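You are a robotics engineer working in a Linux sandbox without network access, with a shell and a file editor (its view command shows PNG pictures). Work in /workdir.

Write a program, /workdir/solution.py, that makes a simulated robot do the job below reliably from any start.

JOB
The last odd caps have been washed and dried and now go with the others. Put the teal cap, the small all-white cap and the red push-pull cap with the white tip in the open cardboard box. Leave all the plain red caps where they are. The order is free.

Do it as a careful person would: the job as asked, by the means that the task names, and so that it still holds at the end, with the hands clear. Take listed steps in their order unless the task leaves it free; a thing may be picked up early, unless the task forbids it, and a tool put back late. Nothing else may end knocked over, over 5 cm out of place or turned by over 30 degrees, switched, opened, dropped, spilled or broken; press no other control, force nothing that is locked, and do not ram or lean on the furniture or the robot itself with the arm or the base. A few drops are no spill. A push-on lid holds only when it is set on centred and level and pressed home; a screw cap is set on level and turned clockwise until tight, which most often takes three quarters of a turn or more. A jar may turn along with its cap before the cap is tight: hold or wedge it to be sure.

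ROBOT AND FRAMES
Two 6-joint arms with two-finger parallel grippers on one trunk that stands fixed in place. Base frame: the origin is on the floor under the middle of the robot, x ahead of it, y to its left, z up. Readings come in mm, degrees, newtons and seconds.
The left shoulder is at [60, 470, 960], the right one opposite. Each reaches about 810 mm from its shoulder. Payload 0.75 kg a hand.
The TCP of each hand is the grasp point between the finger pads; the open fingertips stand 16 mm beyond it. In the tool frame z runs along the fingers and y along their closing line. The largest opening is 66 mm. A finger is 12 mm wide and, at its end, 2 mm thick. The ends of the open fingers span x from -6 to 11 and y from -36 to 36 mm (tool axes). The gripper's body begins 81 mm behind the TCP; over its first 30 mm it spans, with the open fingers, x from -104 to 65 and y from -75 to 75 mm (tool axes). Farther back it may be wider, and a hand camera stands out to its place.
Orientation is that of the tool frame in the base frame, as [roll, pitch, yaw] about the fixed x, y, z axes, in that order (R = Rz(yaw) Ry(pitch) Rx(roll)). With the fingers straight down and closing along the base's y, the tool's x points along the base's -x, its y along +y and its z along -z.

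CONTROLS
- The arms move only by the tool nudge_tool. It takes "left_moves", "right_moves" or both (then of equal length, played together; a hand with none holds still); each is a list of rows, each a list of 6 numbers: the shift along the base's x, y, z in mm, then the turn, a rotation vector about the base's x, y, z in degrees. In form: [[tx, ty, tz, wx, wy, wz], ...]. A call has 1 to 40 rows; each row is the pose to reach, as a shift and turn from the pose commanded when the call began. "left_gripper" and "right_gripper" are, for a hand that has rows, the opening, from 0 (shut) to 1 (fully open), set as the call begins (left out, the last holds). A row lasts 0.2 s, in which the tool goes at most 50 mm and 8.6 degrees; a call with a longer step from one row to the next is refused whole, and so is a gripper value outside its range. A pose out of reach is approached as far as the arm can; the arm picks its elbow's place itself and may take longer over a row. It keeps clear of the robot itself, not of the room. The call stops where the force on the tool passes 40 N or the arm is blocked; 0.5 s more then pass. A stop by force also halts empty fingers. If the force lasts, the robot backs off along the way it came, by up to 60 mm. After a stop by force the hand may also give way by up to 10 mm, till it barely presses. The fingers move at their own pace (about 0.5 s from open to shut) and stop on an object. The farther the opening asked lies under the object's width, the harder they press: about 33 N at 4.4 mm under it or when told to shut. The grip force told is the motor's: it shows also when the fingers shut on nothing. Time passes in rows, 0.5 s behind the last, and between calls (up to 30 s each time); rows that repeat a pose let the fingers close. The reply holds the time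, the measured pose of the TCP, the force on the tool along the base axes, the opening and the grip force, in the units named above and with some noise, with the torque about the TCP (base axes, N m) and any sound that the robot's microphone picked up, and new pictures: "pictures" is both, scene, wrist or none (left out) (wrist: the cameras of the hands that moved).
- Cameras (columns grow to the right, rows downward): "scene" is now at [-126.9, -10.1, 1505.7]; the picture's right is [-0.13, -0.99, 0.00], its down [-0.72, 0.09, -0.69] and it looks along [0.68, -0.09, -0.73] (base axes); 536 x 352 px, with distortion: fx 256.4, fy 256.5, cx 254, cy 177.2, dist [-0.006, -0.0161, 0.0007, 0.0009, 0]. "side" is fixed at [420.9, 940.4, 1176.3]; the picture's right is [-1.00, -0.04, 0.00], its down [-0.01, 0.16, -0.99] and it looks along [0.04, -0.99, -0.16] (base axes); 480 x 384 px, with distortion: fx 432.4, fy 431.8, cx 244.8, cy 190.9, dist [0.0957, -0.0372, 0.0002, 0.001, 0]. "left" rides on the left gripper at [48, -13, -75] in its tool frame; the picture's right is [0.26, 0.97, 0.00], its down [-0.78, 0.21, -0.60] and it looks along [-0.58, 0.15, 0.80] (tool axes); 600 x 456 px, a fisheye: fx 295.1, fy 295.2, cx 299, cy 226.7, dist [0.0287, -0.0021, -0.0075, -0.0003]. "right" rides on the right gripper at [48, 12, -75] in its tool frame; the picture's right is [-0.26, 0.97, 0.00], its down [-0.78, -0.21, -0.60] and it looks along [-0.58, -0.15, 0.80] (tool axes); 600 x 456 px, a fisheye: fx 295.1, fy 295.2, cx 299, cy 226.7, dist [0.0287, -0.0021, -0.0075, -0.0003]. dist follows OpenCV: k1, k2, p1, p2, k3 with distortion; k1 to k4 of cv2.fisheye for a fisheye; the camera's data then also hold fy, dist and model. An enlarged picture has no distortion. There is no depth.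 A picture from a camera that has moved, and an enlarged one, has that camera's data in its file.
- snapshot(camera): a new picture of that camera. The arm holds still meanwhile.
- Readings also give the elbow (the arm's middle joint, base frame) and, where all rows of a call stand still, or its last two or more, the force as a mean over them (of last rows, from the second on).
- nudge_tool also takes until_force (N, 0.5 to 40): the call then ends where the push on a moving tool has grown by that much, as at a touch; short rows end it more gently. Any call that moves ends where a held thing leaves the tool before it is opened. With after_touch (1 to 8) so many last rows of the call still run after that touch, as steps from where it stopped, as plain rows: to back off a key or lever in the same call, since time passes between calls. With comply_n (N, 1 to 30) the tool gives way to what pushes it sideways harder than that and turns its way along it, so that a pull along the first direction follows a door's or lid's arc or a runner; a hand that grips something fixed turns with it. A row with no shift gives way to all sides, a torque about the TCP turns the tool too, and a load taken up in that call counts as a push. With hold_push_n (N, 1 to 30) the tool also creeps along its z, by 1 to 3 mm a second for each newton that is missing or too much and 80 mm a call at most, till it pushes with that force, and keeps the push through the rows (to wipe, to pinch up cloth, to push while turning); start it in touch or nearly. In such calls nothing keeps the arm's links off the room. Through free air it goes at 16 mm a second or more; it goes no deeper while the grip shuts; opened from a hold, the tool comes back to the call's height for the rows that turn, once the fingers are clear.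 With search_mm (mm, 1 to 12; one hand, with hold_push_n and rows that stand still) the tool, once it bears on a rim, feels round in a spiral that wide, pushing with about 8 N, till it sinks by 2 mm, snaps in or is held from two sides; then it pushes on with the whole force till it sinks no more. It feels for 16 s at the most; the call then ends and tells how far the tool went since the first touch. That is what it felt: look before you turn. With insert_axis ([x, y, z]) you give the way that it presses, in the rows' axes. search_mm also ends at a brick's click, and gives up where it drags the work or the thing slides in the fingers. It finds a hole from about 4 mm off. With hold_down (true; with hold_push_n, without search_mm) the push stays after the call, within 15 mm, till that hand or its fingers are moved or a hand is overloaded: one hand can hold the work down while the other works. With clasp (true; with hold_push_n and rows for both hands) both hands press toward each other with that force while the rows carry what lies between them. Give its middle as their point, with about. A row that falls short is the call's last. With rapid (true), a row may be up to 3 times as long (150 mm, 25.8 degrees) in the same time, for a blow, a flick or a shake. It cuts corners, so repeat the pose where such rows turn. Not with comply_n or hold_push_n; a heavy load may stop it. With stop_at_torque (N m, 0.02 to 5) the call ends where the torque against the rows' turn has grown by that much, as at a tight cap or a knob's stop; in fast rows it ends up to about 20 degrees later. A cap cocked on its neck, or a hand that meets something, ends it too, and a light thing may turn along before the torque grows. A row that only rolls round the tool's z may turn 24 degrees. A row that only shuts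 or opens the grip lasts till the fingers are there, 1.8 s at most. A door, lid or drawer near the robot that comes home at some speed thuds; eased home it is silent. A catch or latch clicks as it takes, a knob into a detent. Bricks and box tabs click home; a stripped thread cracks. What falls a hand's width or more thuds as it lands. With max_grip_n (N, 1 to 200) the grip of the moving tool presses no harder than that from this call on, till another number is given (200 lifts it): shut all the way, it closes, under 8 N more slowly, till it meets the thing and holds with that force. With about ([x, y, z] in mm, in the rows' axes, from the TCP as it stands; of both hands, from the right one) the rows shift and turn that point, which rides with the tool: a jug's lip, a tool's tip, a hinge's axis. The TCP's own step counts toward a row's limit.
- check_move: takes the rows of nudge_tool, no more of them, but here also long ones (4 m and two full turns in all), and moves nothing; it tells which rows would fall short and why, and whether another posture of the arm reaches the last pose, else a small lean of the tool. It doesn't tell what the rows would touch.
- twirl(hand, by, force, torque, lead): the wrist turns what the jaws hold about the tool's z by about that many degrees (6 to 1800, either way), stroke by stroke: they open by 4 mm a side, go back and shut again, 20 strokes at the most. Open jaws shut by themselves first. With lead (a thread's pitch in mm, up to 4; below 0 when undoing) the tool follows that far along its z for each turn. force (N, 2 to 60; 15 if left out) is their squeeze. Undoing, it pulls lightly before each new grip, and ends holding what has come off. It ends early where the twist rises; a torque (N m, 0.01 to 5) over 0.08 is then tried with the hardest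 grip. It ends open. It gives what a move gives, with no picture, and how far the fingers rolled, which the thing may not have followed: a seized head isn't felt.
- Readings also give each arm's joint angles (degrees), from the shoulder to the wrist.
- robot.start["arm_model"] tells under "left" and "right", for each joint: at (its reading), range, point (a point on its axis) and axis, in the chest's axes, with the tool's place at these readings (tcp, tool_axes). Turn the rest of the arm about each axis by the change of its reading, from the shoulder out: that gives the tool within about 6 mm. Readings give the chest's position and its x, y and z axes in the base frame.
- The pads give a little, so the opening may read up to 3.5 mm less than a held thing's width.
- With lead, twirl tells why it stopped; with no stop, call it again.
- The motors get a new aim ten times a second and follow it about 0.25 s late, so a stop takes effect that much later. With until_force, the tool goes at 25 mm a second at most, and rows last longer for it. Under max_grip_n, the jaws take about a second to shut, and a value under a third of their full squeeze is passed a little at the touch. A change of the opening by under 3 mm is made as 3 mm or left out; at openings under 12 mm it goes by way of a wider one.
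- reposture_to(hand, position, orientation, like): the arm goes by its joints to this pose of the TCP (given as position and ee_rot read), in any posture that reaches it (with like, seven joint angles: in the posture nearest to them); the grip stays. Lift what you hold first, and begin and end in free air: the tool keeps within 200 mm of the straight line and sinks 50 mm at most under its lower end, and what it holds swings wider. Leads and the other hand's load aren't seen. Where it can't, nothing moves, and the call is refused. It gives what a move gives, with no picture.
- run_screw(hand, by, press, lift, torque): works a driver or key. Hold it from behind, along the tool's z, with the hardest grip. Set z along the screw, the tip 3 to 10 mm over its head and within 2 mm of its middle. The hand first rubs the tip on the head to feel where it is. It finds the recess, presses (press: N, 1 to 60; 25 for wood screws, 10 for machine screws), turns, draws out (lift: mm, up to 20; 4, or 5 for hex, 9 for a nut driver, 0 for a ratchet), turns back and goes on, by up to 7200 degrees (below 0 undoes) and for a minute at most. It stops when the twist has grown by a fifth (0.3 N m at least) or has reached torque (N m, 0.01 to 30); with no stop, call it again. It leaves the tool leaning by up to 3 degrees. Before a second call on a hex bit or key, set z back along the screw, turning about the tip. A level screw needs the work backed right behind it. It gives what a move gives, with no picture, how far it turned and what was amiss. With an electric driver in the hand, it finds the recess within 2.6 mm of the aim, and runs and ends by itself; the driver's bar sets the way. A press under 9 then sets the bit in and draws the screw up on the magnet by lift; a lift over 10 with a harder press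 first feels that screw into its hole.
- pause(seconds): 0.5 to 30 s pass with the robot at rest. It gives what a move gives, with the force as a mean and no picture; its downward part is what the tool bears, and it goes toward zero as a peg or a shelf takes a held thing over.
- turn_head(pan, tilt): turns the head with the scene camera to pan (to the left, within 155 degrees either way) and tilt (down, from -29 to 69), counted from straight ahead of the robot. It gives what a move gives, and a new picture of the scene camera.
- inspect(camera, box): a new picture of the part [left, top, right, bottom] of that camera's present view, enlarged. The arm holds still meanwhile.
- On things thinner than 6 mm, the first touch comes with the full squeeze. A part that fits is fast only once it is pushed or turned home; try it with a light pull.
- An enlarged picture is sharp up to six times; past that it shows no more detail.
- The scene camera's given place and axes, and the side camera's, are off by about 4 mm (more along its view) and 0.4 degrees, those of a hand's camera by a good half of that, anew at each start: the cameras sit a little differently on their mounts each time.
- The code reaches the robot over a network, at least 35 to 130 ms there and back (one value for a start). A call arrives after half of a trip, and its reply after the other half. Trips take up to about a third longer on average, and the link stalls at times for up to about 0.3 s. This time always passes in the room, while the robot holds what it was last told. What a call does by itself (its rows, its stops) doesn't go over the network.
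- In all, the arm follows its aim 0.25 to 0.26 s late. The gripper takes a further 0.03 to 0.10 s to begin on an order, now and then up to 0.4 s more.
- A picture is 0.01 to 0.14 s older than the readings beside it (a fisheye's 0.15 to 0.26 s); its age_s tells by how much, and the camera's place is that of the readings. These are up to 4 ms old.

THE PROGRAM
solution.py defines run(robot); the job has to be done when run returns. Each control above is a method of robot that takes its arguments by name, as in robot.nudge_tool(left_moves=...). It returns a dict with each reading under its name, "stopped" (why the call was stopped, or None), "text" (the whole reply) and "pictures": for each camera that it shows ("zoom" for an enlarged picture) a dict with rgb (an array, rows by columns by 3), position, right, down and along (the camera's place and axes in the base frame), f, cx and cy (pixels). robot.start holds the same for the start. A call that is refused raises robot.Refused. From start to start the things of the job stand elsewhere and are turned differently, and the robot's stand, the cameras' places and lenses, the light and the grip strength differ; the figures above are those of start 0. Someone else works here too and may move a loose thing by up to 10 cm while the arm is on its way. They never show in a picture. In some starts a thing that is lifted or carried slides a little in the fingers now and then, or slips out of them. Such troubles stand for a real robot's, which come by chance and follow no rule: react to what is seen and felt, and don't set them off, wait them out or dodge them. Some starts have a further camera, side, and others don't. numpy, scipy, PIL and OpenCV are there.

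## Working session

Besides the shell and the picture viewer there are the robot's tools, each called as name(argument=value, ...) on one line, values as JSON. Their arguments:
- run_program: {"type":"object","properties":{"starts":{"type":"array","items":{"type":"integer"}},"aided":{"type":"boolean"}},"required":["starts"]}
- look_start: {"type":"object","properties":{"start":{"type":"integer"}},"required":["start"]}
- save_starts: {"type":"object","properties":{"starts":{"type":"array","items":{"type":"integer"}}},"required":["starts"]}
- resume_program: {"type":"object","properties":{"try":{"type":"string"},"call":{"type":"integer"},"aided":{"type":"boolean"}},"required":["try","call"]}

Start 0 reads:
time: 0.0
left_position: [300.4, 470.4, 1158.2]
left_ee_rot: [-180.0, -0.4, 179.9]
left_ft_force: [0.0, 0.3, -1.2]
left_wrist_torque: [0.01, -0.02, 0.01]
left_finger_gap: 66.0
left_grip_force: 0.0
left_joint angles: [-0.1, -19.3, 0.0, 90.8, 0.0, 108.9, -0.2]
left_elbow: [17.0, 470.0, 1263.2]
right_position: [300.3, -470.0, 1158.1]
right_ee_rot: [-179.9, -0.4, 179.8]
right_ft_force: [0.3, 0.4, 0.0]
right_wrist_torque: [-0.04, -0.01, -0.01]
right_finger_gap: 66.0
right_grip_force: 0.0
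right_joint angles: [0.0, -19.3, 0.0, 90.8, -0.1, 108.9, 0.1]
right_elbow: [17.0, -470.0, 1263.1]
chest position: [-0.2, 0.1, 960.1]
chest axes: [[1.0, 0.0, 0.0], [0.0, 1.0, 0.0], [0.0, 0.0, 1.0]]
head pan, tilt: [-7.2, 46.8]
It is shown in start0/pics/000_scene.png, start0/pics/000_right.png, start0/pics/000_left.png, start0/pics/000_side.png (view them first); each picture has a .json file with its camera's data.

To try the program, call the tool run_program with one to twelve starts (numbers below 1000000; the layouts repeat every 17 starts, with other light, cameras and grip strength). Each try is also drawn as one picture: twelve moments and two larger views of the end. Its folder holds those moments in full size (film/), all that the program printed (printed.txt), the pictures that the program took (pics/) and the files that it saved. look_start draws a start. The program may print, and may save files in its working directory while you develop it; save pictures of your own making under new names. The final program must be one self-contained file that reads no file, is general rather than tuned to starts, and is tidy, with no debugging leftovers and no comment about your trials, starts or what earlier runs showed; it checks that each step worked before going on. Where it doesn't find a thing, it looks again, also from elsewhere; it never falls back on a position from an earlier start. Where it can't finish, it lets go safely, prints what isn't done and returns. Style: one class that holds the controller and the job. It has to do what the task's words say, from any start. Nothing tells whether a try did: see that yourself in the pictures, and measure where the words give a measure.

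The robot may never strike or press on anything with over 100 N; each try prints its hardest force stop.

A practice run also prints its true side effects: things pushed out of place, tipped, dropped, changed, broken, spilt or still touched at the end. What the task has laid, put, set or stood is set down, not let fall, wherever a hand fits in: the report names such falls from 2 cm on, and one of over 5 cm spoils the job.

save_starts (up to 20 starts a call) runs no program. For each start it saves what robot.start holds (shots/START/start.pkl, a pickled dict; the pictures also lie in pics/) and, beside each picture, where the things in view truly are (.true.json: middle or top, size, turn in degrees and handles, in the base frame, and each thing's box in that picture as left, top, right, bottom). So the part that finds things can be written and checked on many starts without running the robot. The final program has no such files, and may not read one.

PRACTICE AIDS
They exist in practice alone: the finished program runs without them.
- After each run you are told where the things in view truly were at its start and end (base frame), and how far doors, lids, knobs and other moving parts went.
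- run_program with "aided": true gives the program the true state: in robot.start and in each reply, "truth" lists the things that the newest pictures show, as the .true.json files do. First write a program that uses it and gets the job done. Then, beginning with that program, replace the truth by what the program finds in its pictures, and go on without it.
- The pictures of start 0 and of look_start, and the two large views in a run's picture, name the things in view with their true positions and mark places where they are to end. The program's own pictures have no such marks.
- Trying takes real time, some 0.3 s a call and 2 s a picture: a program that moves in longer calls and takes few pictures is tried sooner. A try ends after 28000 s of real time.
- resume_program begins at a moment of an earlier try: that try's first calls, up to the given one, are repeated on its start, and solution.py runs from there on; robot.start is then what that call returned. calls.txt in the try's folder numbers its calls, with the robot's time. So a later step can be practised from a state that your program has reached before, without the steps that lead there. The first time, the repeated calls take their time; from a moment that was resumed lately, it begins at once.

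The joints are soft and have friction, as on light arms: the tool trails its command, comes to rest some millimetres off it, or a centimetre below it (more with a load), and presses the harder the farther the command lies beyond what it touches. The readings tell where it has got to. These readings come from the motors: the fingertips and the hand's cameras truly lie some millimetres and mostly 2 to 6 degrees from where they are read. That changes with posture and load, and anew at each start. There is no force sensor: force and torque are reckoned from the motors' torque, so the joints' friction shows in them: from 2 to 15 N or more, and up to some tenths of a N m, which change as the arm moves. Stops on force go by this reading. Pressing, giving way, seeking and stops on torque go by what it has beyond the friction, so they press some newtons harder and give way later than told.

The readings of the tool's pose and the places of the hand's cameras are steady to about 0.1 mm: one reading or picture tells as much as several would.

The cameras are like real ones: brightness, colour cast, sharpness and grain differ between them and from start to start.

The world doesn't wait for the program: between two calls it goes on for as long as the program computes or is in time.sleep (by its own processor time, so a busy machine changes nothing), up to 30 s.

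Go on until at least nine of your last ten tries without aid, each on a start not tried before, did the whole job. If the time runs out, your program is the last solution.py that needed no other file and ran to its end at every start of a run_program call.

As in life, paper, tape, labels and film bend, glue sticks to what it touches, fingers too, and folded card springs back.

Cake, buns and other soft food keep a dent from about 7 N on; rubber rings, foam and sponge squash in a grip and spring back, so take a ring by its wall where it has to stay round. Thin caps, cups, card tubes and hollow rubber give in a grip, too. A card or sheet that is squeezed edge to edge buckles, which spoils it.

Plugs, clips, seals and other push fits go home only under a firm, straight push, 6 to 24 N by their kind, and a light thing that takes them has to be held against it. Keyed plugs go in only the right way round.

```bash
cd /workdir && ls -laR . | head -50 && cat start0/pics/*.json && nproc && free -g && python3 -V && python3 -c "import cv2, scipy, numpy; print(cv2.__version__, scipy.__version__, numpy.__version__)"
```

```text
.:
total 16
drwxr-xr-x  4 agent agent 4096 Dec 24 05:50 .
drwxr-xr-x 22 root  root  4096 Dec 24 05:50 ..
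drwxr-xr-x  2 agent agent 4096 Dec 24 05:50 pics
drwxr-xr-x  3 agent agent 4096 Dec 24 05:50 start0

./pics:
total 8
drwxr-xr-x 2 agent agent 4096 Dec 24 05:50 .
drwxr-xr-x 4 agent agent 4096 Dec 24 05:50 ..

./start0:
total 12
drwxr-xr-x 3 agent agent 4096 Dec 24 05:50 .
drwxr-xr-x 4 agent agent 4096 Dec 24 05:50 ..
drwxr-xr-x 2 agent agent 4096 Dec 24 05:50 pics

./start0/pics:
total 1256
drwxr-xr-x 2 agent agent   4096 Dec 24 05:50 .
drwxr-xr-x 3 agent agent   4096 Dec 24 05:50 ..
-rw-r--r-- 1 agent agent    274 Jan  1  1970 000_left.json
-rw-r--r-- 1 agent agent 324219 Jan  1  1970 000_left.png
-rw-r--r-- 1 agent agent    276 Jan  1  1970 000_right.json
-rw-r--r-- 1 agent agent 381384 Jan  1  1970 000_right.png
-rw-r--r-- 1 agent agent    275 Jan  1  1970 000_scene.json
-rw-r--r-- 1 agent agent 286100 Jan  1  1970 000_scene.png
-rw-r--r-- 1 agent agent    273 Jan  1  1970 000_side.json
-rw-r--r-- 1 agent agent 258535 Jan  1  1970 000_side.png
{"position": [253.4, 458.4, 1233.0], "right": [-0.2555, 0.9668, 0.0017], "down": [0.7801, 0.2051, 0.5911], "along": [0.5711, 0.1524, -0.8066], "f": 295.1, "cx": 299.0, "cy": 226.7, "fy": 295.2, "dist": [0.0287, -0.0021, -0.0075, -0.0003], "model": "fisheye", "age_s": 0.227}{"position": [252.8, -458.0, 1233.5], "right": [0.258, 0.9661, -0.0024], "down": [0.7799, -0.2068, 0.5907], "along": [0.5703, -0.1544, -0.8069], "f": 295.1, "cx": 299.0, "cy": 226.7, "fy": 295.2, "dist": [0.0287, -0.0021, -0.0075, -0.0003], "model": "fisheye", "age_s": 0.224}{"position": [-126.9, -10.1, 1505.7], "right": [-0.1261, -0.992, 0.0], "down": [-0.7227, 0.0918, -0.6851], "along": [0.6796, -0.0864, -0.7285], "f": 256.4, "cx": 254.0, "cy": 177.2, "fy": 256.5, "dist": [-0.006, -0.0161, 0.0007, 0.0009, 0], "model": "radial", "age_s": 0.029}{"position": [420.9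, 940.4, 1176.3], "right": [-0.999, -0.0443, 0.0], "down": [-0.0069, 0.1552, -0.9879], "along": [0.0438, -0.9869, -0.1554], "f": 432.4, "cx": 244.8, "cy": 190.9, "fy": 431.8, "dist": [0.0957, -0.0372, 0.0002, 0.001, 0], "model": "radial", "age_s": 0.044}2
               total        used        free      shared  buff/cache   available
Mem:               3           0           3           0           0           3
Swap:              0           0           0
Python 3.13.15
4.12.0 1.16.1 2.3.5
```

View /workdir/start0/pics/000_scene.png

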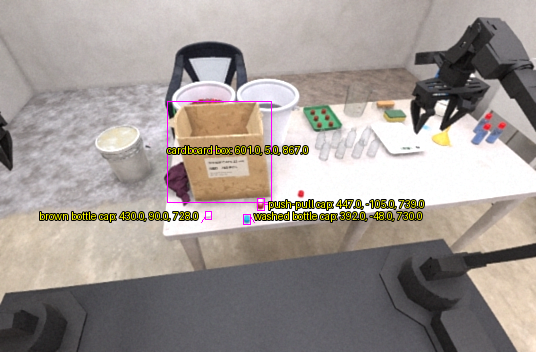

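View /workdir/start0/pics/000_right.png

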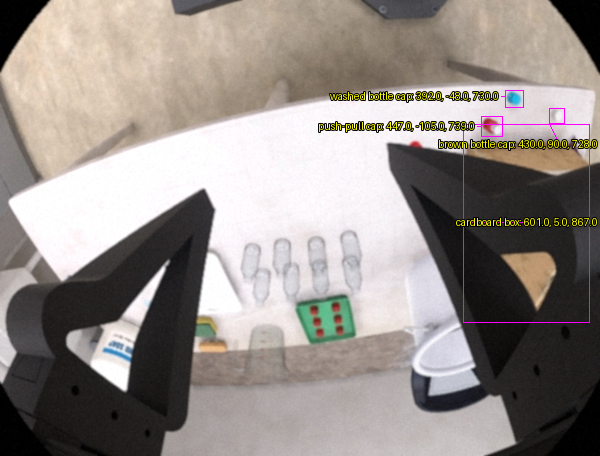

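View /workdir/start0/pics/000_left.png

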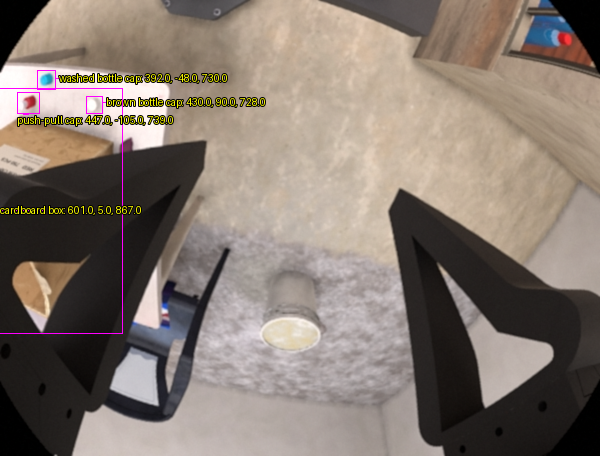

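View /workdir/start0/pics/000_side.png

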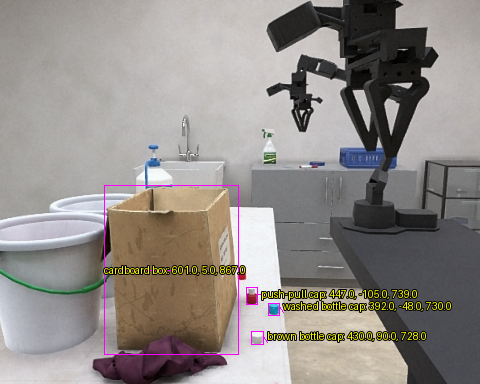

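save_starts(starts=[0,1,2,3,4,5,6,7,8,9,10,11,12,13,14,15,16])

```text
shots/0: start.pkl, pics/000_scene.true.json, pics/000_right.true.json, pics/000_left.true.json, pics/000_side.true.json
shots/1: start.pkl, pics/000_scene.true.json, pics/000_right.true.json, pics/000_left.true.json, pics/000_side.true.json
shots/2: start.pkl, pics/000_scene.true.json, pics/000_right.true.json, pics/000_left.true.json, pics/000_side.true.json
shots/3: start.pkl, pics/000_scene.true.json, pics/000_right.true.json, pics/000_left.true.json, pics/000_side.true.json
shots/4: start.pkl, pics/000_scene.true.json, pics/000_right.true.json, pics/000_left.true.json, pics/000_side.true.json
shots/5: start.pkl, pics/000_scene.true.json, pics/000_right.true.json, pics/000_left.true.json, pics/000_side.true.json
shots/6: start.pkl, pics/000_scene.true.json, pics/000_right.true.json, pics/000_left.true.json, pics/000_side.true.json
shots/7: start.pkl, pics/000_scene.true.json, pics/000_right.true.json, pics/000_left.true.json, pics/000_side.true.json
shots/8: start.pkl, pics/000_scene.true.json, pics/000_right.true.json, pics/000_left.true.json, pics/000_side.true.json
shots/9: start.pkl, pics/000_scene.true.json, pics/000_right.true.json, pics/000_left.true.json, pics/000_side.true.json
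shots/10: start.pkl, pics/000_scene.true.json, pics/000_right.true.json, pics/000_left.true.json, pics/000_side.true.json
shots/11: start.pkl, pics/000_scene.true.json, pics/000_right.true.json, pics/000_left.true.json, pics/000_side.true.json
shots/12: start.pkl, pics/000_scene.true.json, pics/000_right.true.json, pics/000_left.true.json, pics/000_side.true.json
shots/13: start.pkl, pics/000_scene.true.json, pics/000_right.true.json, pics/000_left.true.json, pics/000_side.true.json
shots/14: start.pkl, pics/000_scene.true.json, pics/000_right.true.json, pics/000_left.true.json, pics/000_side.true.json
shots/15: start.pkl, pics/000_scene.true.json, pics/000_right.true.json, pics/000_left.true.json, pics/000_side.true.json
shots/16: start.pkl, pics/000_scene.true.json, pics/000_right.true.json, pics/000_left.true.json, pics/000_side.true.json
```

```bash
cd /workdir && ls -R shots/0 shots/1; cat shots/0/pics/000_scene.true.json; echo; cat shots/0/pics/000_right.true.json; echo; python3 -c "
import pickle
d=pickle.load(open('shots/0/start.pkl','rb'))
for k,v in d.items():
    if k=='pictures':
        for c,p in v.items():
            print(c,{a:(b if a!='rgb' else b.shape) for a,b in p.items()})
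    else: print(k,':',v)
"
```

```text
shots/0:
pics
start.pkl

shots/0/pics:
000_left.json
000_left.png
000_left.true.json
000_right.json
000_right.png
000_right.true.json
000_scene.json
000_scene.png
000_scene.true.json
000_side.json
000_side.png
000_side.true.json

shots/1:
pics
start.pkl

shots/1/pics:
000_left.json
000_left.png
000_left.true.json
000_right.json
000_right.png
000_right.true.json
000_scene.json
000_scene.png
000_scene.true.json
000_side.json
000_side.png
000_side.true.json
{"time_s": 0.0, "things": [{"name": "brown bottle cap", "centre": [430.0, 90.0, 728.0], "size": [24.0, 24.0, 16.0], "yaw": -180.0, "tilt": 0, "foot_top_z": [720.0, 736.0], "box": [205, 211, 211, 219]}, {"name": "cardboard box", "centre": [601.0, 5.0, 867.0], "size": [230.0, 331.0, 295.0], "yaw": 180.0, "tilt": 0, "foot_top_z": [720.0, 1015.0], "box": [167, 101, 271, 202]}, {"name": "washed bottle cap", "centre": [392.0, -48.0, 730.0], "size": [26.0, 26.0, 20.0], "yaw": -135.0, "tilt": 0, "foot_top_z": [720.0, 740.0], "box": [243, 214, 250, 224]}, {"name": "push-pull cap", "centre": [447.0, -105.0, 739.0], "size": [28.0, 28.0, 38.0], "yaw": -162.0, "tilt": 0, "foot_top_z": [720.0, 758.0], "box": [257, 198, 264, 210]}]}
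{"time_s": 0.0, "things": [{"name": "brown bottle cap", "centre": [430.0, 90.0, 728.0], "size": [24.0, 24.0, 16.0], "yaw": -180.0, "tilt": 0, "foot_top_z": [720.0, 736.0], "box": [549, 108, 564, 123]}, {"name": "cardboard box", "centre": [601.0, 5.0, 867.0], "size": [230.0, 331.0, 295.0], "yaw": 180.0, "tilt": 0, "foot_top_z": [720.0, 1015.0], "box": [463, 124, 589, 322]}, {"name": "washed bottle cap", "centre": [392.0, -48.0, 730.0], "size": [26.0, 26.0, 20.0], "yaw": -135.0, "tilt": 0, "foot_top_z": [720.0, 740.0], "box": [505, 90, 523, 107]}, {"name": "push-pull cap", "centre": [447.0, -105.0, 739.0], "size": [28.0, 28.0, 38.0], "yaw": -162.0, "tilt": 0, "foot_top_z": [720.0, 758.0], "box": [481, 116, 502, 136]}]}
stopped : None
text : time: 0.0
left_position: [300.4, 470.4, 1158.2]
left_ee_rot: [-180.0, -0.4, 179.9]
left_ft_force: [0.0, 0.3, -1.2]
left_wrist_torque: [0.01, -0.02, 0.01]
left_finger_gap: 66.0
left_grip_force: 0.0
left_joint angles: [-0.1, -19.3, 0.0, 90.8, 0.0, 108.9, -0.2]
left_elbow: [17.0, 470.0, 1263.2]
right_position: [300.3, -470.0, 1158.1]
right_ee_rot: [-179.9, -0.4, 179.8]
right_ft_force: [0.3, 0.4, 0.0]
right_wrist_torque: [-0.04, -0.01, -0.01]
right_finger_gap: 66.0
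right_grip_force: 0.0
right_joint angles: [0.0, -19.3, 0.0, 90.8, -0.1, 108.9, 0.1]
right_elbow: [17.0, -470.0, 1263.1]
chest position: [-0.2, 0.1, 960.1]
chest axes: [[1.0, 0.0, 0.0], [0.0, 1.0, 0.0], [0.0, 0.0, 1.0]]
head pan, tilt: [-7.2, 46.8]
time : 0.0
left_position : [300.4, 470.4, 1158.2]
left_ee_rot : [-180.0, -0.4, 179.9]
left_ft_force : [0.0, 0.3, -1.2]
left_wrist_torque : [0.01, -0.02, 0.01]
left_finger_gap : 66.0
left_grip_force : 0.0
left_joint angles : [-0.1, -19.3, 0.0, 90.8, 0.0, 108.9, -0.2]
left_elbow : [17.0, 470.0, 1263.2]
right_position : [300.3, -470.0, 1158.1]
right_ee_rot : [-179.9, -0.4, 179.8]
right_ft_force : [0.3, 0.4, 0.0]
right_wrist_torque : [-0.04, -0.01, -0.01]
right_finger_gap : 66.0
right_grip_force : 0.0
right_joint angles : [0.0, -19.3, 0.0, 90.8, -0.1, 108.9, 0.1]
right_elbow : [17.0, -470.0, 1263.1]
chest position : [-0.2, 0.1, 960.1]
chest axes : [[1.0, 0.0, 0.0], [0.0, 1.0, 0.0], [0.0, 0.0, 1.0]]
head pan, tilt : [-7.2, 46.8]
scene {'position': array([-126.9,  -10.1, 1505.7]), 'right': array([-0.1261, -0.992 ,  0.    ]), 'down': array([-0.7227,  0.0918, -0.6851]), 'along': array([ 0.6796, -0.0864, -0.7285]), 'f': 256.4, 'cx': 254.0, 'cy': 177.2, 'fy': 256.5, 'dist': array([-0.006 , -0.0161,  0.0007,  0.0009,  0.    ]), 'model': 'radial', 'age_s': 0.029, 'rgb': (352, 536, 3)}
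right {'position': array([ 252.8, -458. , 1233.5]), 'right': array([ 0.258 ,  0.9661, -0.0024]), 'down': array([ 0.7799, -0.2068,  0.5907]), 'along': array([ 0.5703, -0.1544, -0.8069]), 'f': 295.1, 'cx': 299.0, 'cy': 226.7, 'fy': 295.2, 'dist': array([ 0.0287, -0.0021, -0.0075, -0.0003]), 'model': 'fisheye', 'age_s': 0.224, 'rgb': (456, 600, 3)}
left {'position': array([ 253.4,  458.4, 1233. ]), 'right': array([-0.2555,  0.9668,  0.0017]), 'down': array([0.7801, 0.2051, 0.5911]), 'along': array([ 0.5711,  0.1524, -0.8066]), 'f': 295.1, 'cx': 299.0, 'cy': 226.7, 'fy': 295.2, 'dist': array([ 0.0287, -0.0021, -0.0075, -0.0003]), 'model': 'fisheye', 'age_s': 0.227, 'rgb': (456, 600, 3)}
side {'position': array([ 420.9,  940.4, 1176.3]), 'right': array([-0.999 , -0.0443,  0.    ]), 'down': array([-0.0069,  0.1552, -0.9879]), 'along': array([ 0.0438, -0.9869, -0.1554]), 'f': 432.4, 'cx': 244.8, 'cy': 190.9, 'fy': 431.8, 'dist': array([ 0.0957, -0.0372,  0.0002,  0.001 ,  0.    ]), 'model': 'radial', 'age_s': 0.044, 'rgb': (384, 480, 3)}
arm_model : {'left': {'at': [-0.11, -19.27, 0.0, 90.79, 0.04, 108.89, -0.21], 'range': [[-175.0, 175.0], [-104.0, 70.0], [0.0, 0.0], [2.0, 178.0], [-175.0, 175.0], [-105.0, 126.0], [-175.0, 175.0]], 'point': [[60.0, 470.0, -48.0], [60.0, 470.0, 0.0], [60.0, 470.0, 0.0], [17.2, 469.9, 302.8], [206.9, 470.3, 366.2], [301.7, 470.4, 397.9], [301.0, 470.4, 293.2]], 'axis': [[0.0, 0.0, -1.0], [-0.0018, 1.0, 0.0], [0.0, 0.0, 0.0], [-0.0018, 1.0, 0.0], [-0.9484, -0.0017, -0.317], [-0.0016, 1.0, -0.0007], [0.0071, 0.0007, 1.0]], 'slides': [False, False, False, False, False, False, False], 'tcp': [300.4, 470.3, 198.2], 'tool_axes': [[-1.0, 0.0013, 0.0063], [0.0013, 1.0, -0.0008], [-0.0063, -0.0007, -1.0]]}, 'right': {'at': [-0.01, -19.27, 0.0, 90.79, -0.06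, 108.92, 0.09], 'range': [[-175.0, 175.0], [-104.0, 70.0], [0.0, 0.0], [2.0, 178.0], [-175.0, 175.0], [-105.0, 126.0], [-175.0, 175.0]], 'point': [[60.0, -470.0, -48.1], [60.0, -470.0, 0.0], [60.0, -470.0, 0.0], [17.2, -470.0, 302.8], [206.9, -470.0, 366.2], [301.8, -470.0, 397.9], [300.9, -470.1, 293.2]], 'axis': [[0.0, 0.0, 1.0], [0.0002, 1.0, 0.0], [0.0, 0.0, 0.0], [0.0002, 1.0, 0.0], [0.9484, -0.0002, 0.317], [0.0005, 1.0, -0.001], [-0.0077, -0.001, -1.0]], 'slides': [False, False, False, False, False, False, False], 'tcp': [300.3, -470.2, 198.2], 'tool_axes': [[-1.0, 0.003, 0.0069], [0.0029, 1.0, -0.001], [-0.0069, -0.001, -1.0]]}}
```

```bash
cd /workdir && cat > tools_list.py <<'E'
import pickle,json,sys,numpy as np
for s in map(int,sys.argv[1:]):
    d=pickle.load(open(f'shots/{s}/start.pkl','rb'))
    th={}
    for c in d['pictures']:
        for t in json.load(open(f'shots/{s}/pics/000_{c}.true.json'))['things']: th[t['name']]=t
    print(s, list(d['pictures']), d['head pan, tilt'], d['pictures']['scene']['position'], d['pictures']['scene']['rgb'].shape, d['pictures']['scene']['f'], d['left_position'], d['right_position'], d['chest position'])
    for n,t in sorted(th.items()): print('    ',n,t['centre'],t['size'],t['yaw'],t['tilt'],t['foot_top_z'])
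E
python3 tools_list.py $(seq 0 16)
python3 - <<'E'
from PIL import Image
import pickle
ims=[Image.fromarray(pickle.load(open(f'/workdir/shots/{s}/start.pkl','rb'))['pictures']['scene']['rgb']) for s in range(17)]
for k in range(2):
    W=Image.new('RGB',(536*3,352*3))
    for i,im in enumerate(ims[k*9:k*9+9]): W.paste(im,((i%3)*536,(i//3)*352))
    W.save(f'/workdir/pics/m{k}.png')
E
```

```text
0 ['scene', 'right', 'left', 'side'] [-7.2, 46.8] [-126.9  -10.1 1505.7] (352, 536, 3) 256.4 [300.4, 470.4, 1158.2] [300.3, -470.0, 1158.1] [-0.2, 0.1, 960.1]
     brown bottle cap [430.0, 90.0, 728.0] [24.0, 24.0, 16.0] -180.0 0 [720.0, 736.0]
     cardboard box [601.0, 5.0, 867.0] [230.0, 331.0, 295.0] 180.0 0 [720.0, 1015.0]
     push-pull cap [447.0, -105.0, 739.0] [28.0, 28.0, 38.0] -162.0 0 [720.0, 758.0]
     washed bottle cap [392.0, -48.0, 730.0] [26.0, 26.0, 20.0] -135.0 0 [720.0, 740.0]
1 ['scene', 'right', 'left', 'side'] [15.0, 49.0] [-131.    20.4 1502.5] (352, 536, 3) 241.6 [300.7, 470.0, 1158.6] [299.1, -190.8, 1200.8] [-0.0, -0.1, 959.9]Traceback (most recent call last):
  File "/workdir/tools_list.py", line 8, in <module>
    for n,t in sorted(th.items()): print('    ',n,t['centre'],t['size'],t['yaw'],t['tilt'],t['foot_top_z'])
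                                                              ~^^^^^^^^
KeyError: 'size'
```

View /workdir/pics/m0.png

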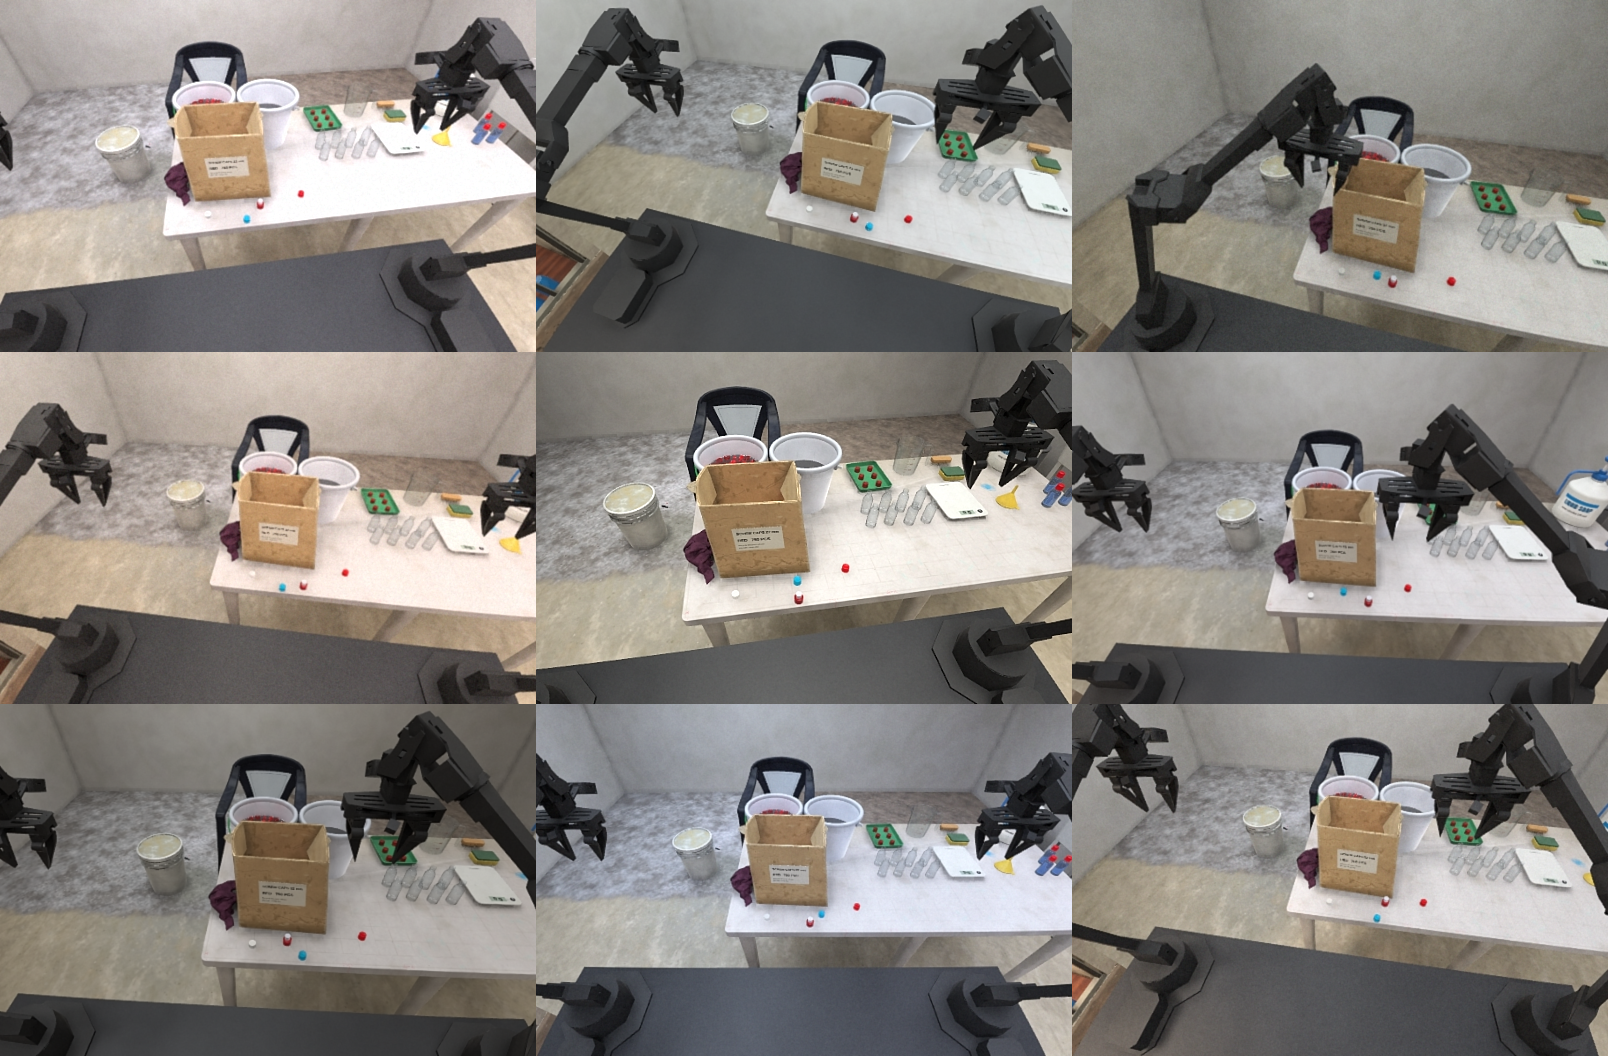

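View /workdir/pics/m1.png

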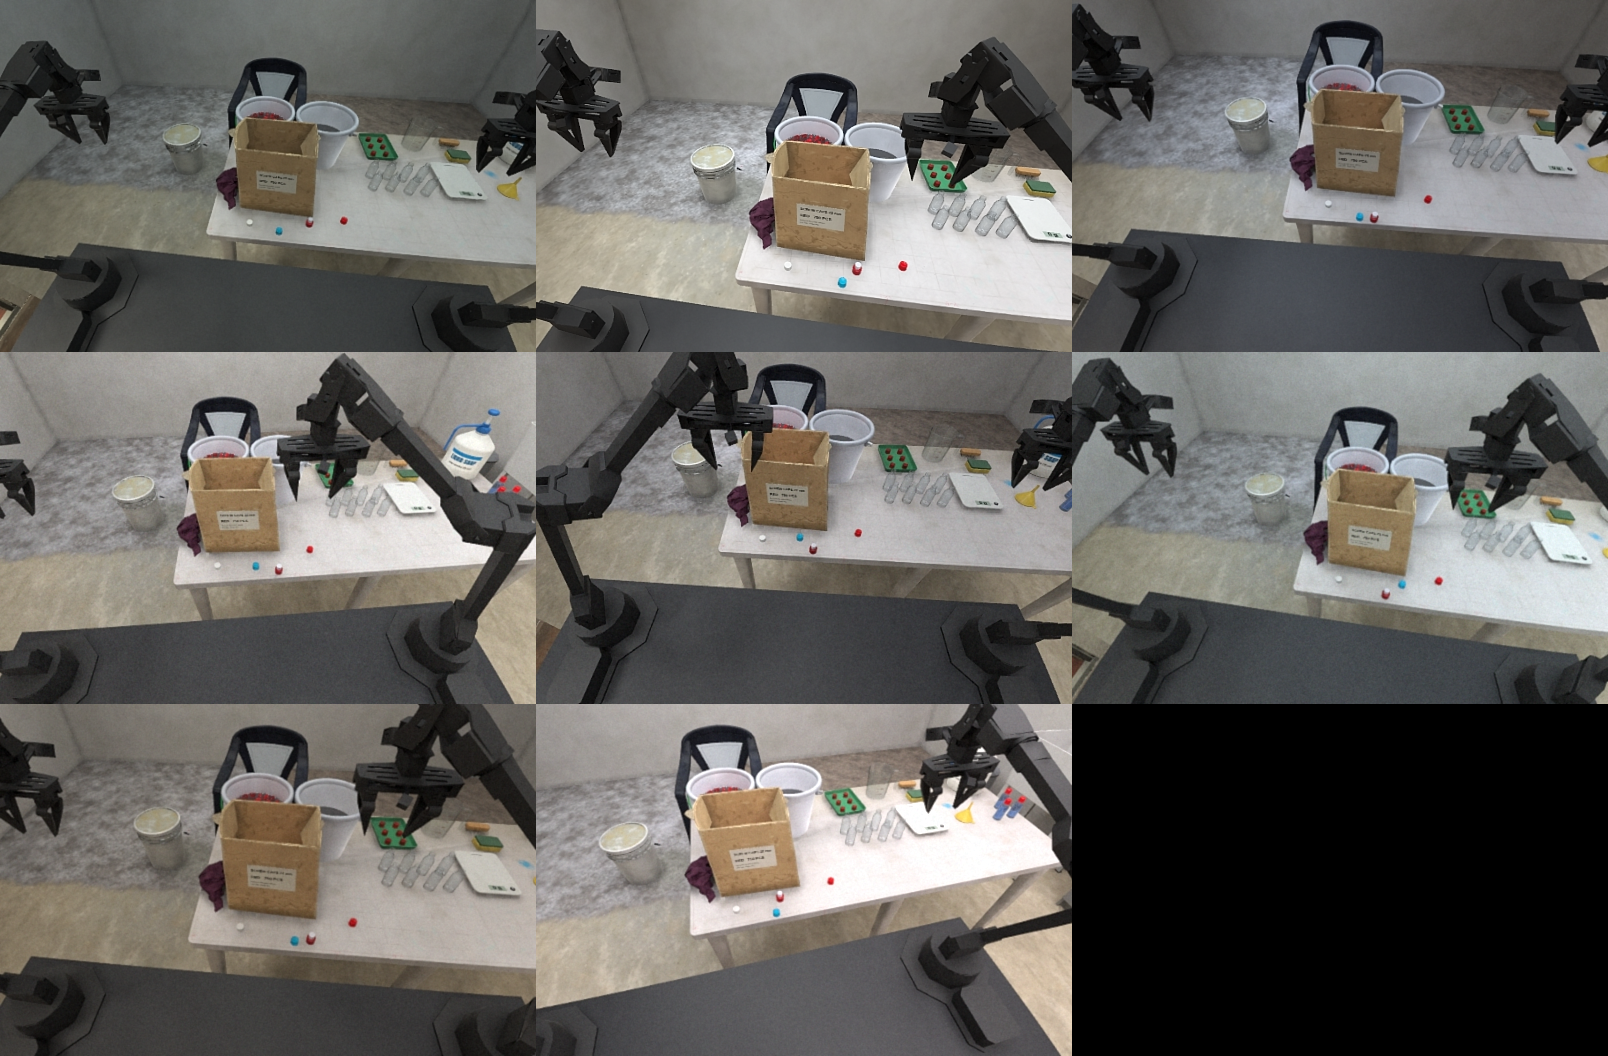

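```bash
cd /workdir && cat > tools_list.py <<'E'
import pickle,json,sys,numpy as np
for s in map(int,sys.argv[1:]):
    d=pickle.load(open(f'shots/{s}/start.pkl','rb'))
    th={}
    for c in d['pictures']:
        for t in json.load(open(f'shots/{s}/pics/000_{c}.true.json'))['things']: th[t['name']]=t
    print(s, 'side' in d['pictures'], d['head pan, tilt'], d['pictures']['scene']['position'], d['pictures']['scene']['f'], d['left_position'],d['left_ee_rot'], d['right_position'], d['right_ee_rot'])
    for n,t in sorted(th.items()): print('    ',{k:v for k,v in t.items() if k!='box'}.values().__repr__()[12:])
E
python3 tools_list.py $(seq 0 16); cat shots/1/pics/000_scene.true.json
```

```text
0 True [-7.2, 46.8] [-126.9  -10.1 1505.7] 256.4 [300.4, 470.4, 1158.2] [-180.0, -0.4, 179.9] [300.3, -470.0, 1158.1] [-179.9, -0.4, 179.8]
     ['brown bottle cap', [430.0, 90.0, 728.0], [24.0, 24.0, 16.0], -180.0, 0, [720.0, 736.0]])
     ['cardboard box', [601.0, 5.0, 867.0], [230.0, 331.0, 295.0], 180.0, 0, [720.0, 1015.0]])
     ['push-pull cap', [447.0, -105.0, 739.0], [28.0, 28.0, 38.0], -162.0, 0, [720.0, 758.0]])
     ['washed bottle cap', [392.0, -48.0, 730.0], [26.0, 26.0, 20.0], -135.0, 0, [720.0, 740.0]])
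1 True [15.0, 49.0] [-131.    20.4 1502.5] 241.6 [300.7, 470.0, 1158.6] [180.0, -0.2, 179.9] [299.1, -190.8, 1200.8] [-179.5, -0.3, 180.0]
     ['back box flap', [564.0, -105.0, 962.0], [[563.0, -92.0, 914.0]], 'turns', [1.0, -0.06, 0.0], [559.0, -121.0, 1008.0], -0.0, [75.0, 170.0]])
     ['brown bottle cap', [380.0, 90.0, 728.0], [24.0, 24.0, 16.0], 180.0, 0, [720.0, 736.0]])
     ['cardboard box', [551.0, 5.0, 867.0], [230.0, 331.0, 295.0], 180.0, 0, [720.0, 1015.0]])
     ['marked box flap', [474.0, 19.0, 955.0], [[476.0, 10.0, 899.0]], 'turns', [-0.07, -1.0, 0.0], [472.0, 9.0, 1008.0], -0.0, [75.0, 170.0]])
     ['push-pull cap', [383.0, -77.0, 739.0], [28.0, 28.0, 38.0], 64.0, 0, [720.0, 758.0]])
     ['washed bottle cap', [362.0, -133.0, 730.0], [26.0, 26.0, 20.0], -175.0, 0, [720.0, 740.0]])
2 True [13.8, 37.5] [-121.9   20.9 1519.3] 256.6 [258.3, 132.3, 1199.7] [179.5, -0.3, 179.9] [300.6, -470.4, 1157.8] [-179.9, -0.5, 179.8]
     ['brown bottle cap', [380.0, 90.0, 728.0], [24.0, 24.0, 16.0], -180.0, 0, [720.0, 736.0]])
     ['cardboard box', [551.0, 5.0, 867.0], [230.0, 331.0, 295.0], 180.0, 0, [720.0, 1015.0]])
     ['front box flap', [566.0, 140.0, 962.0], [[578.0, 139.0, 914.0]], 'turns', [-1.0, 0.03, 0.0], [583.0, 150.0, 1008.0], -0.0, [75.0, 170.0]])
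     ['marked box flap', [474.0, 19.0, 955.0], [[476.0, 10.0, 899.0]], 'turns', [-0.07, -1.0, 0.0], [472.0, 9.0, 1008.0], -0.0, [75.0, 170.0]])
     ['push-pull cap', [379.0, -80.0, 739.0], [28.0, 28.0, 38.0], 73.0, 0, [720.0, 758.0]])
     ['washed bottle cap', [394.0, -29.0, 730.0], [26.0, 26.0, 20.0], -80.0, 0, [720.0, 740.0]])
3 True [7.2, 43.8] [-124.5   10.5 1509.9] 244.9 [300.3, 469.7, 1158.2] [180.0, -0.3, -179.9] [300.5, -469.5, 1158.2] [179.9, -0.4, -179.7]
     ['brown bottle cap', [430.0, 90.0, 728.0], [24.0, 24.0, 16.0], -180.0, 0, [720.0, 736.0]])
     ['cardboard box', [601.0, 5.0, 867.0], [230.0, 331.0, 295.0], 180.0, 0, [720.0, 1015.0]])
     ['push-pull cap', [400.0, -106.0, 739.0], [28.0, 28.0, 38.0], -130.0, 0, [720.0, 758.0]])
     ['washed bottle cap', [384.0, -29.0, 730.0], [26.0, 26.0, 20.0], -96.0, 0, [720.0, 740.0]])
4 True [-7.8, 45.6] [-126.   -11.1 1507.2] 294.6 [300.4, 470.0, 1158.3] [179.9, -0.4, -179.9] [300.5, -469.9, 1158.5] [179.9, -0.3, -179.8]
     ['brown bottle cap', [380.0, 90.0, 728.0], [24.0, 24.0, 16.0], -180.0, 0, [720.0, 736.0]])
     ['cardboard box', [551.0, 5.0, 867.0], [230.0, 331.0, 295.0], 180.0, 0, [720.0, 1015.0]])
     ['push-pull cap', [338.0, -99.0, 739.0], [28.0, 28.0, 38.0], 150.0, 0, [720.0, 758.0]])
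     ['washed bottle cap', [403.0, -105.0, 730.0], [26.0, 26.0, 20.0], 180.0, 0, [720.0, 740.0]])
5 True [2.9, 40.3] [-121.4    4.5 1515. ] 255.0 [300.5, 470.2, 1157.8] [-179.9, -0.5, 179.8] [254.9, -138.9, 1200.0] [-179.4, -0.3, 179.9]
     ['back box flap', [614.0, -105.0, 962.0], [[613.0, -92.0, 914.0]], 'turns', [1.0, -0.06, 0.0], [609.0, -121.0, 1008.0], -0.0, [75.0, 170.0]])
     ['brown bottle cap', [430.0, 90.0, 728.0], [24.0, 24.0, 16.0], 180.0, 0, [720.0, 736.0]])
     ['cardboard box', [601.0, 5.0, 867.0], [230.0, 331.0, 295.0], 180.0, 0, [720.0, 1015.0]])
     ['marked box flap', [524.0, 19.0, 955.0], [[526.0, 10.0, 899.0]], 'turns', [-0.07, -1.0, 0.0], [522.0, 9.0, 1008.0], -0.0, [75.0, 170.0]])
     ['push-pull cap', [412.0, -117.0, 739.0], [28.0, 28.0, 38.0], -38.0, 0, [720.0, 758.0]])
     ['washed bottle cap', [453.0, -29.0, 730.0], [26.0, 26.0, 20.0], -112.0, 0, [720.0, 740.0]])
6 True [3.0, 42.9] [-123.3    4.4 1511.2] 292.2 [300.5, 469.3, 1157.9] [179.9, -0.4, 180.0] [300.9, -188.0, 1200.5] [-179.5, -0.4, 180.0]
     ['back box flap', [614.0, -155.0, 962.0], [[613.0, -142.0, 914.0]], 'turns', [1.0, -0.06, 0.0], [609.0, -171.0, 1008.0], -0.0, [75.0, 170.0]])
     ['brown bottle cap', [430.0, 40.0, 728.0], [24.0, 24.0, 16.0], 180.0, 0, [720.0, 736.0]])
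     ['cardboard box', [601.0, -45.0, 867.0], [230.0, 331.0, 295.0], 180.0, 0, [720.0, 1015.0]])
     ['marked box flap', [524.0, -31.0, 955.0], [[526.0, -40.0, 899.0]], 'turns', [-0.07, -1.0, 0.0], [522.0, -41.0, 1008.0], -0.0, [75.0, 170.0]])
     ['push-pull cap', [447.0, -72.0, 739.0], [28.0, 28.0, 38.0], 68.0, 0, [720.0, 758.0]])
     ['washed bottle cap', [395.0, -118.0, 730.0], [26.0, 26.0, 20.0], 139.0, 0, [720.0, 740.0]])
7 True [0.3, 46.0] [-1.2570e+02  4.0000e-01  1.5067e+03] 242.9 [300.6, 469.8, 1158.0] [179.9, -0.4, -179.9] [300.4, -470.2, 1158.3] [-180.0, -0.4, 179.8]
     ['brown bottle cap', [430.0, 90.0, 728.0], [24.0, 24.0, 16.0], -180.0, 0, [720.0, 736.0]])
     ['cardboard box', [601.0, 5.0, 867.0], [230.0, 331.0, 295.0], 180.0, 0, [720.0, 1015.0]])
     ['push-pull cap', [402.0, -76.0, 739.0], [28.0, 28.0, 38.0], -165.0, 0, [720.0, 758.0]])
     ['washed bottle cap', [443.0, -124.0, 730.0], [26.0, 26.0, 20.0], 36.0, 0, [720.0, 740.0]])
8 True [9.2, 49.0] [-129.3   12.6 1502.6] 245.0 [301.0, 470.3, 1196.9] [180.0, -0.3, -180.0] [301.2, -186.8, 1201.0] [-179.6, -0.4, -179.9]
     ['back box flap', [614.0, -105.0, 962.0], [[613.0, -92.0, 914.0]], 'turns', [1.0, -0.06, 0.0], [609.0, -121.0, 1008.0], -0.0, [75.0, 170.0]])
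     ['brown bottle cap', [430.0, 90.0, 728.0], [24.0, 24.0, 16.0], 180.0, 0, [720.0, 736.0]])
     ['cardboard box', [601.0, 5.0, 867.0], [230.0, 331.0, 295.0], 180.0, 0, [720.0, 1015.0]])
     ['push-pull cap', [457.0, -124.0, 739.0], [28.0, 28.0, 38.0], -5.0, 0, [720.0, 758.0]])
     ['washed bottle cap', [382.0, -94.0, 730.0], [26.0, 26.0, 20.0], 99.0, 0, [720.0, 740.0]])
9 True [6.4, 45.6] [-125.8    9.2 1507.3] 239.4 [300.2, 470.0, 1158.3] [-180.0, -0.4, 179.8] [300.3, -470.5, 1158.6] [-179.9, -0.3, -179.8]
     ['brown bottle cap', [380.0, 90.0, 728.0], [24.0, 24.0, 16.0], -180.0, 0, [720.0, 736.0]])
     ['cardboard box', [551.0, 5.0, 867.0], [230.0, 331.0, 295.0], 180.0, 0, [720.0, 1015.0]])
     ['push-pull cap', [403.0, -137.0, 739.0], [28.0, 28.0, 38.0], -162.0, 0, [720.0, 758.0]])
     ['washed bottle cap', [356.0, -23.0, 730.0], [26.0, 26.0, 20.0], 169.0, 0, [720.0, 740.0]])
10 True [8.0, 40.0] [-121.8   12.  1515.5] 281.8 [300.7, 469.6, 1197.5] [180.0, -0.4, -180.0] [301.3, -187.4, 1200.6] [-179.5, -0.4, 180.0]
     ['back box flap', [564.0, -105.0, 962.0], [[563.0, -92.0, 914.0]], 'turns', [1.0, -0.06, 0.0], [559.0, -121.0, 1008.0], -0.0, [75.0, 170.0]])
     ['brown bottle cap', [380.0, 90.0, 728.0], [24.0, 24.0, 16.0], -180.0, 0, [720.0, 736.0]])
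     ['cardboard box', [551.0, 5.0, 867.0], [230.0, 331.0, 295.0], 180.0, 0, [720.0, 1015.0]])
     ['push-pull cap', [396.0, -125.0, 739.0], [28.0, 28.0, 38.0], 90.0, 0, [720.0, 758.0]])
     ['washed bottle cap', [347.0, -80.0, 730.0], [26.0, 26.0, 20.0], 132.0, 0, [720.0, 740.0]])
11 True [4.8, 50.4] [-129.8    6.5 1500.7] 256.0 [300.3, 469.8, 1157.8] [179.9, -0.4, -179.9] [300.7, -469.9, 1158.3] [180.0, -0.4, -179.8]
     ['brown bottle cap', [380.0, 40.0, 728.0], [24.0, 24.0, 16.0], -180.0, 0, [720.0, 736.0]])
     ['cardboard box', [551.0, -45.0, 867.0], [230.0, 331.0, 295.0], 180.0, 0, [720.0, 1015.0]])
     ['push-pull cap', [335.0, -121.0, 739.0], [28.0, 28.0, 38.0], -121.0, 0, [720.0, 758.0]])
     ['washed bottle cap', [336.0, -72.0, 730.0], [26.0, 26.0, 20.0], 16.0, 0, [720.0, 740.0]])
12 True [-4.2, 46.3] [-126.1   -5.9 1506.3] 252.5 [300.6, 470.3, 1158.5] [-179.9, -0.2, 180.0] [250.5, -145.2, 1200.6] [-179.5, -0.2, -180.0]
     ['back box flap', [614.0, -105.0, 962.0], [[613.0, -92.0, 914.0]], 'turns', [1.0, -0.06, 0.0], [609.0, -121.0, 1008.0], -0.0, [75.0, 170.0]])
     ['brown bottle cap', [430.0, 90.0, 728.0], [24.0, 24.0, 16.0], 180.0, 0, [720.0, 736.0]])
     ['cardboard box', [601.0, 5.0, 867.0], [230.0, 331.0, 295.0], 180.0, 0, [720.0, 1015.0]])
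     ['marked box flap', [524.0, 19.0, 955.0], [[526.0, 10.0, 899.0]], 'turns', [-0.07, -1.0, 0.0], [522.0, 9.0, 1008.0], -0.0, [75.0, 170.0]])
     ['push-pull cap', [393.0, -134.0, 739.0], [28.0, 28.0, 38.0], -86.0, 0, [720.0, 758.0]])
     ['washed bottle cap', [418.0, -52.0, 730.0], [26.0, 26.0, 20.0], -178.0, 0, [720.0, 740.0]])
13 True [3.8, 51.6] [-131.     5.1 1498.9] 256.5 [258.5, 132.1, 1200.3] [-179.8, 0.0, 179.9] [300.6, -470.2, 1158.3] [-179.9, -0.3, -179.9]
     ['brown bottle cap', [430.0, 140.0, 728.0], [24.0, 24.0, 16.0], -180.0, 0, [720.0, 736.0]])
     ['cardboard box', [601.0, 55.0, 867.0], [230.0, 331.0, 295.0], 180.0, 0, [720.0, 1015.0]])
     ['front box flap', [616.0, 190.0, 962.0], [[628.0, 189.0, 914.0]], 'turns', [-1.0, 0.03, 0.0], [633.0, 200.0, 1008.0], -0.0, [75.0, 170.0]])
     ['push-pull cap', [392.0, -49.0, 739.0], [28.0, 28.0, 38.0], -168.0, 0, [720.0, 758.0]])
     ['washed bottle cap', [444.0, 1.0, 730.0], [26.0, 26.0, 20.0], 107.0, 0, [720.0, 740.0]])
14 True [8.8, 45.8] [-126.4   12.4 1506.9] 250.4 [300.9, 470.3, 1198.2] [-179.9, -0.3, 180.0] [282.9, -213.4, 1200.9] [-179.6, -0.3, 180.0]
     ['back box flap', [564.0, -155.0, 962.0], [[563.0, -142.0, 914.0]], 'turns', [1.0, -0.06, 0.0], [559.0, -171.0, 1008.0], -0.0, [75.0, 170.0]])
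     ['brown bottle cap', [380.0, 40.0, 728.0], [24.0, 24.0, 16.0], -180.0, 0, [720.0, 736.0]])
     ['cardboard box', [551.0, -45.0, 867.0], [230.0, 331.0, 295.0], 180.0, 0, [720.0, 1015.0]])
     ['marked box flap', [474.0, -31.0, 955.0], [[476.0, -40.0, 899.0]], 'turns', [-0.07, -1.0, 0.0], [472.0, -41.0, 1008.0], -0.0, [75.0, 170.0]])
     ['push-pull cap', [344.0, -128.0, 739.0], [28.0, 28.0, 38.0], 0.0, 0, [720.0, 758.0]])
     ['washed bottle cap', [394.0, -187.0, 730.0], [26.0, 26.0, 20.0], 148.0, 0, [720.0, 740.0]])
15 True [4.8, 47.5] [-127.2    6.7 1504.7] 286.7 [300.6, 469.9, 1158.3] [179.8, -0.3, -180.0] [300.4, -188.9, 1200.8] [-179.5, -0.3, 179.9]
     ['back box flap', [564.0, -105.0, 962.0], [[563.0, -92.0, 914.0]], 'turns', [1.0, -0.06, 0.0], [559.0, -121.0, 1008.0], -0.0, [75.0, 170.0]])
     ['brown bottle cap', [380.0, 90.0, 728.0], [24.0, 24.0, 16.0], 180.0, 0, [720.0, 736.0]])
     ['cardboard box', [551.0, 5.0, 867.0], [230.0, 331.0, 295.0], 180.0, 0, [720.0, 1015.0]])
     ['push-pull cap', [355.0, -131.0, 739.0], [28.0, 28.0, 38.0], 63.0, 0, [720.0, 758.0]])
     ['washed bottle cap', [346.0, -82.0, 730.0], [26.0, 26.0, 20.0], 117.0, 0, [720.0, 740.0]])
16 True [-13.2, 49.3] [-130.6  -17.9 1502.1] 269.7 [301.0, 469.7, 1157.9] [179.9, -0.4, -179.9] [300.4, -469.9, 1158.1] [179.9, -0.4, -180.0]
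     ['brown bottle cap', [430.0, 40.0, 728.0], [24.0, 24.0, 16.0], -180.0, 0, [720.0, 736.0]])
     ['cardboard box', [601.0, -45.0, 867.0], [230.0, 331.0, 295.0], 180.0, 0, [720.0, 1015.0]])
     ['push-pull cap', [446.0, -117.0, 739.0], [28.0, 28.0, 38.0], -158.0, 0, [720.0, 758.0]])
     ['washed bottle cap', [386.0, -92.0, 730.0], [26.0, 26.0, 20.0], 15.0, 0, [720.0, 740.0]])
{"time_s": 0.0, "things": [{"name": "brown bottle cap", "centre": [380.0, 90.0, 728.0], "size": [24.0, 24.0, 16.0], "yaw": 180.0, "tilt": 0, "foot_top_z": [720.0, 736.0], "box": [270, 205, 276, 213]}, {"name": "cardboard box", "centre": [551.0, 5.0, 867.0], "size": [230.0, 331.0, 295.0], "yaw": 180.0, "tilt": 0, "foot_top_z": [720.0, 1015.0], "box": [261, 100, 359, 212]}, {"name": "washed bottle cap", "centre": [362.0, -133.0, 730.0], "size": [26.0, 26.0, 20.0], "yaw": -175.0, "tilt": 0, "foot_top_z": [720.0, 740.0], "box": [329, 222, 337, 232]}, {"name": "push-pull cap", "centre": [383.0, -77.0, 739.0], "size": [28.0, 28.0, 38.0], "yaw": 64.0, "tilt": 0, "foot_top_z": [720.0, 758.0], "box": [314, 212, 322, 223]}, {"name": "back box flap", "centre": [564.0, -105.0, 962.0], "handles": [[563.0, -92.0, 914.0]], "moves": "turns", "axis": [1.0, -0.06, 0.0], "pivot": [559.0, -121.0, 1008.0], "now": -0.0, "shut_open": [75.0, 170.0], "box": [335, 115, 355, 149]}, {"name": "marked box flap", "centre": [474.0, 19.0, 955.0], "handles": [[476.0, 10.0, 899.0]], "moves": "turns", "axis": [-0.07, -1.0, 0.0], "pivot": [472.0, 9.0, 1008.0], "now": -0.0, "shut_open": [75.0, 170.0]}]}
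```

```bash
cd /workdir && cat > solution.py <<'E'
import numpy as np
def run(robot):
    print([m for m in dir(robot) if not m.startswith('_')])
    r=robot.inspect(camera='scene', box=[150,80,300,230])
    print(r['text'])
    print({k:v for k,v in r['pictures']['zoom'].items() if k!='rgb'}, r['pictures']['zoom']['rgb'].shape)
    r=robot.inspect(camera='scene', box=[195,180,310,240])
    print({k:v for k,v in r['pictures']['zoom'].items() if k!='rgb'}, r['pictures']['zoom']['rgb'].shape)
    r=robot.inspect(camera='side', box=[250,0,480,200])
    r=robot.inspect(camera='side', box=[90,170,300,384])
    r=robot.inspect(camera='scene', box=[400,0,536,160])
    # right hand over the box
    rows=[[0,0,40,0,0,0]]
    for k in range(1,16):
        a=k/15
        rows.append([a*190,a*370,40-a*60,a*10,-a*25,0])
    c=robot.check_move(right_moves=rows)
    print(c)
    r=robot.nudge_tool(right_moves=rows,pictures='both')
    print(r['text'])
    r=robot.snapshot(camera='right')
    r=robot.snapshot(camera='side')
    print(r['text'])
E
```

```text
(no output)
```

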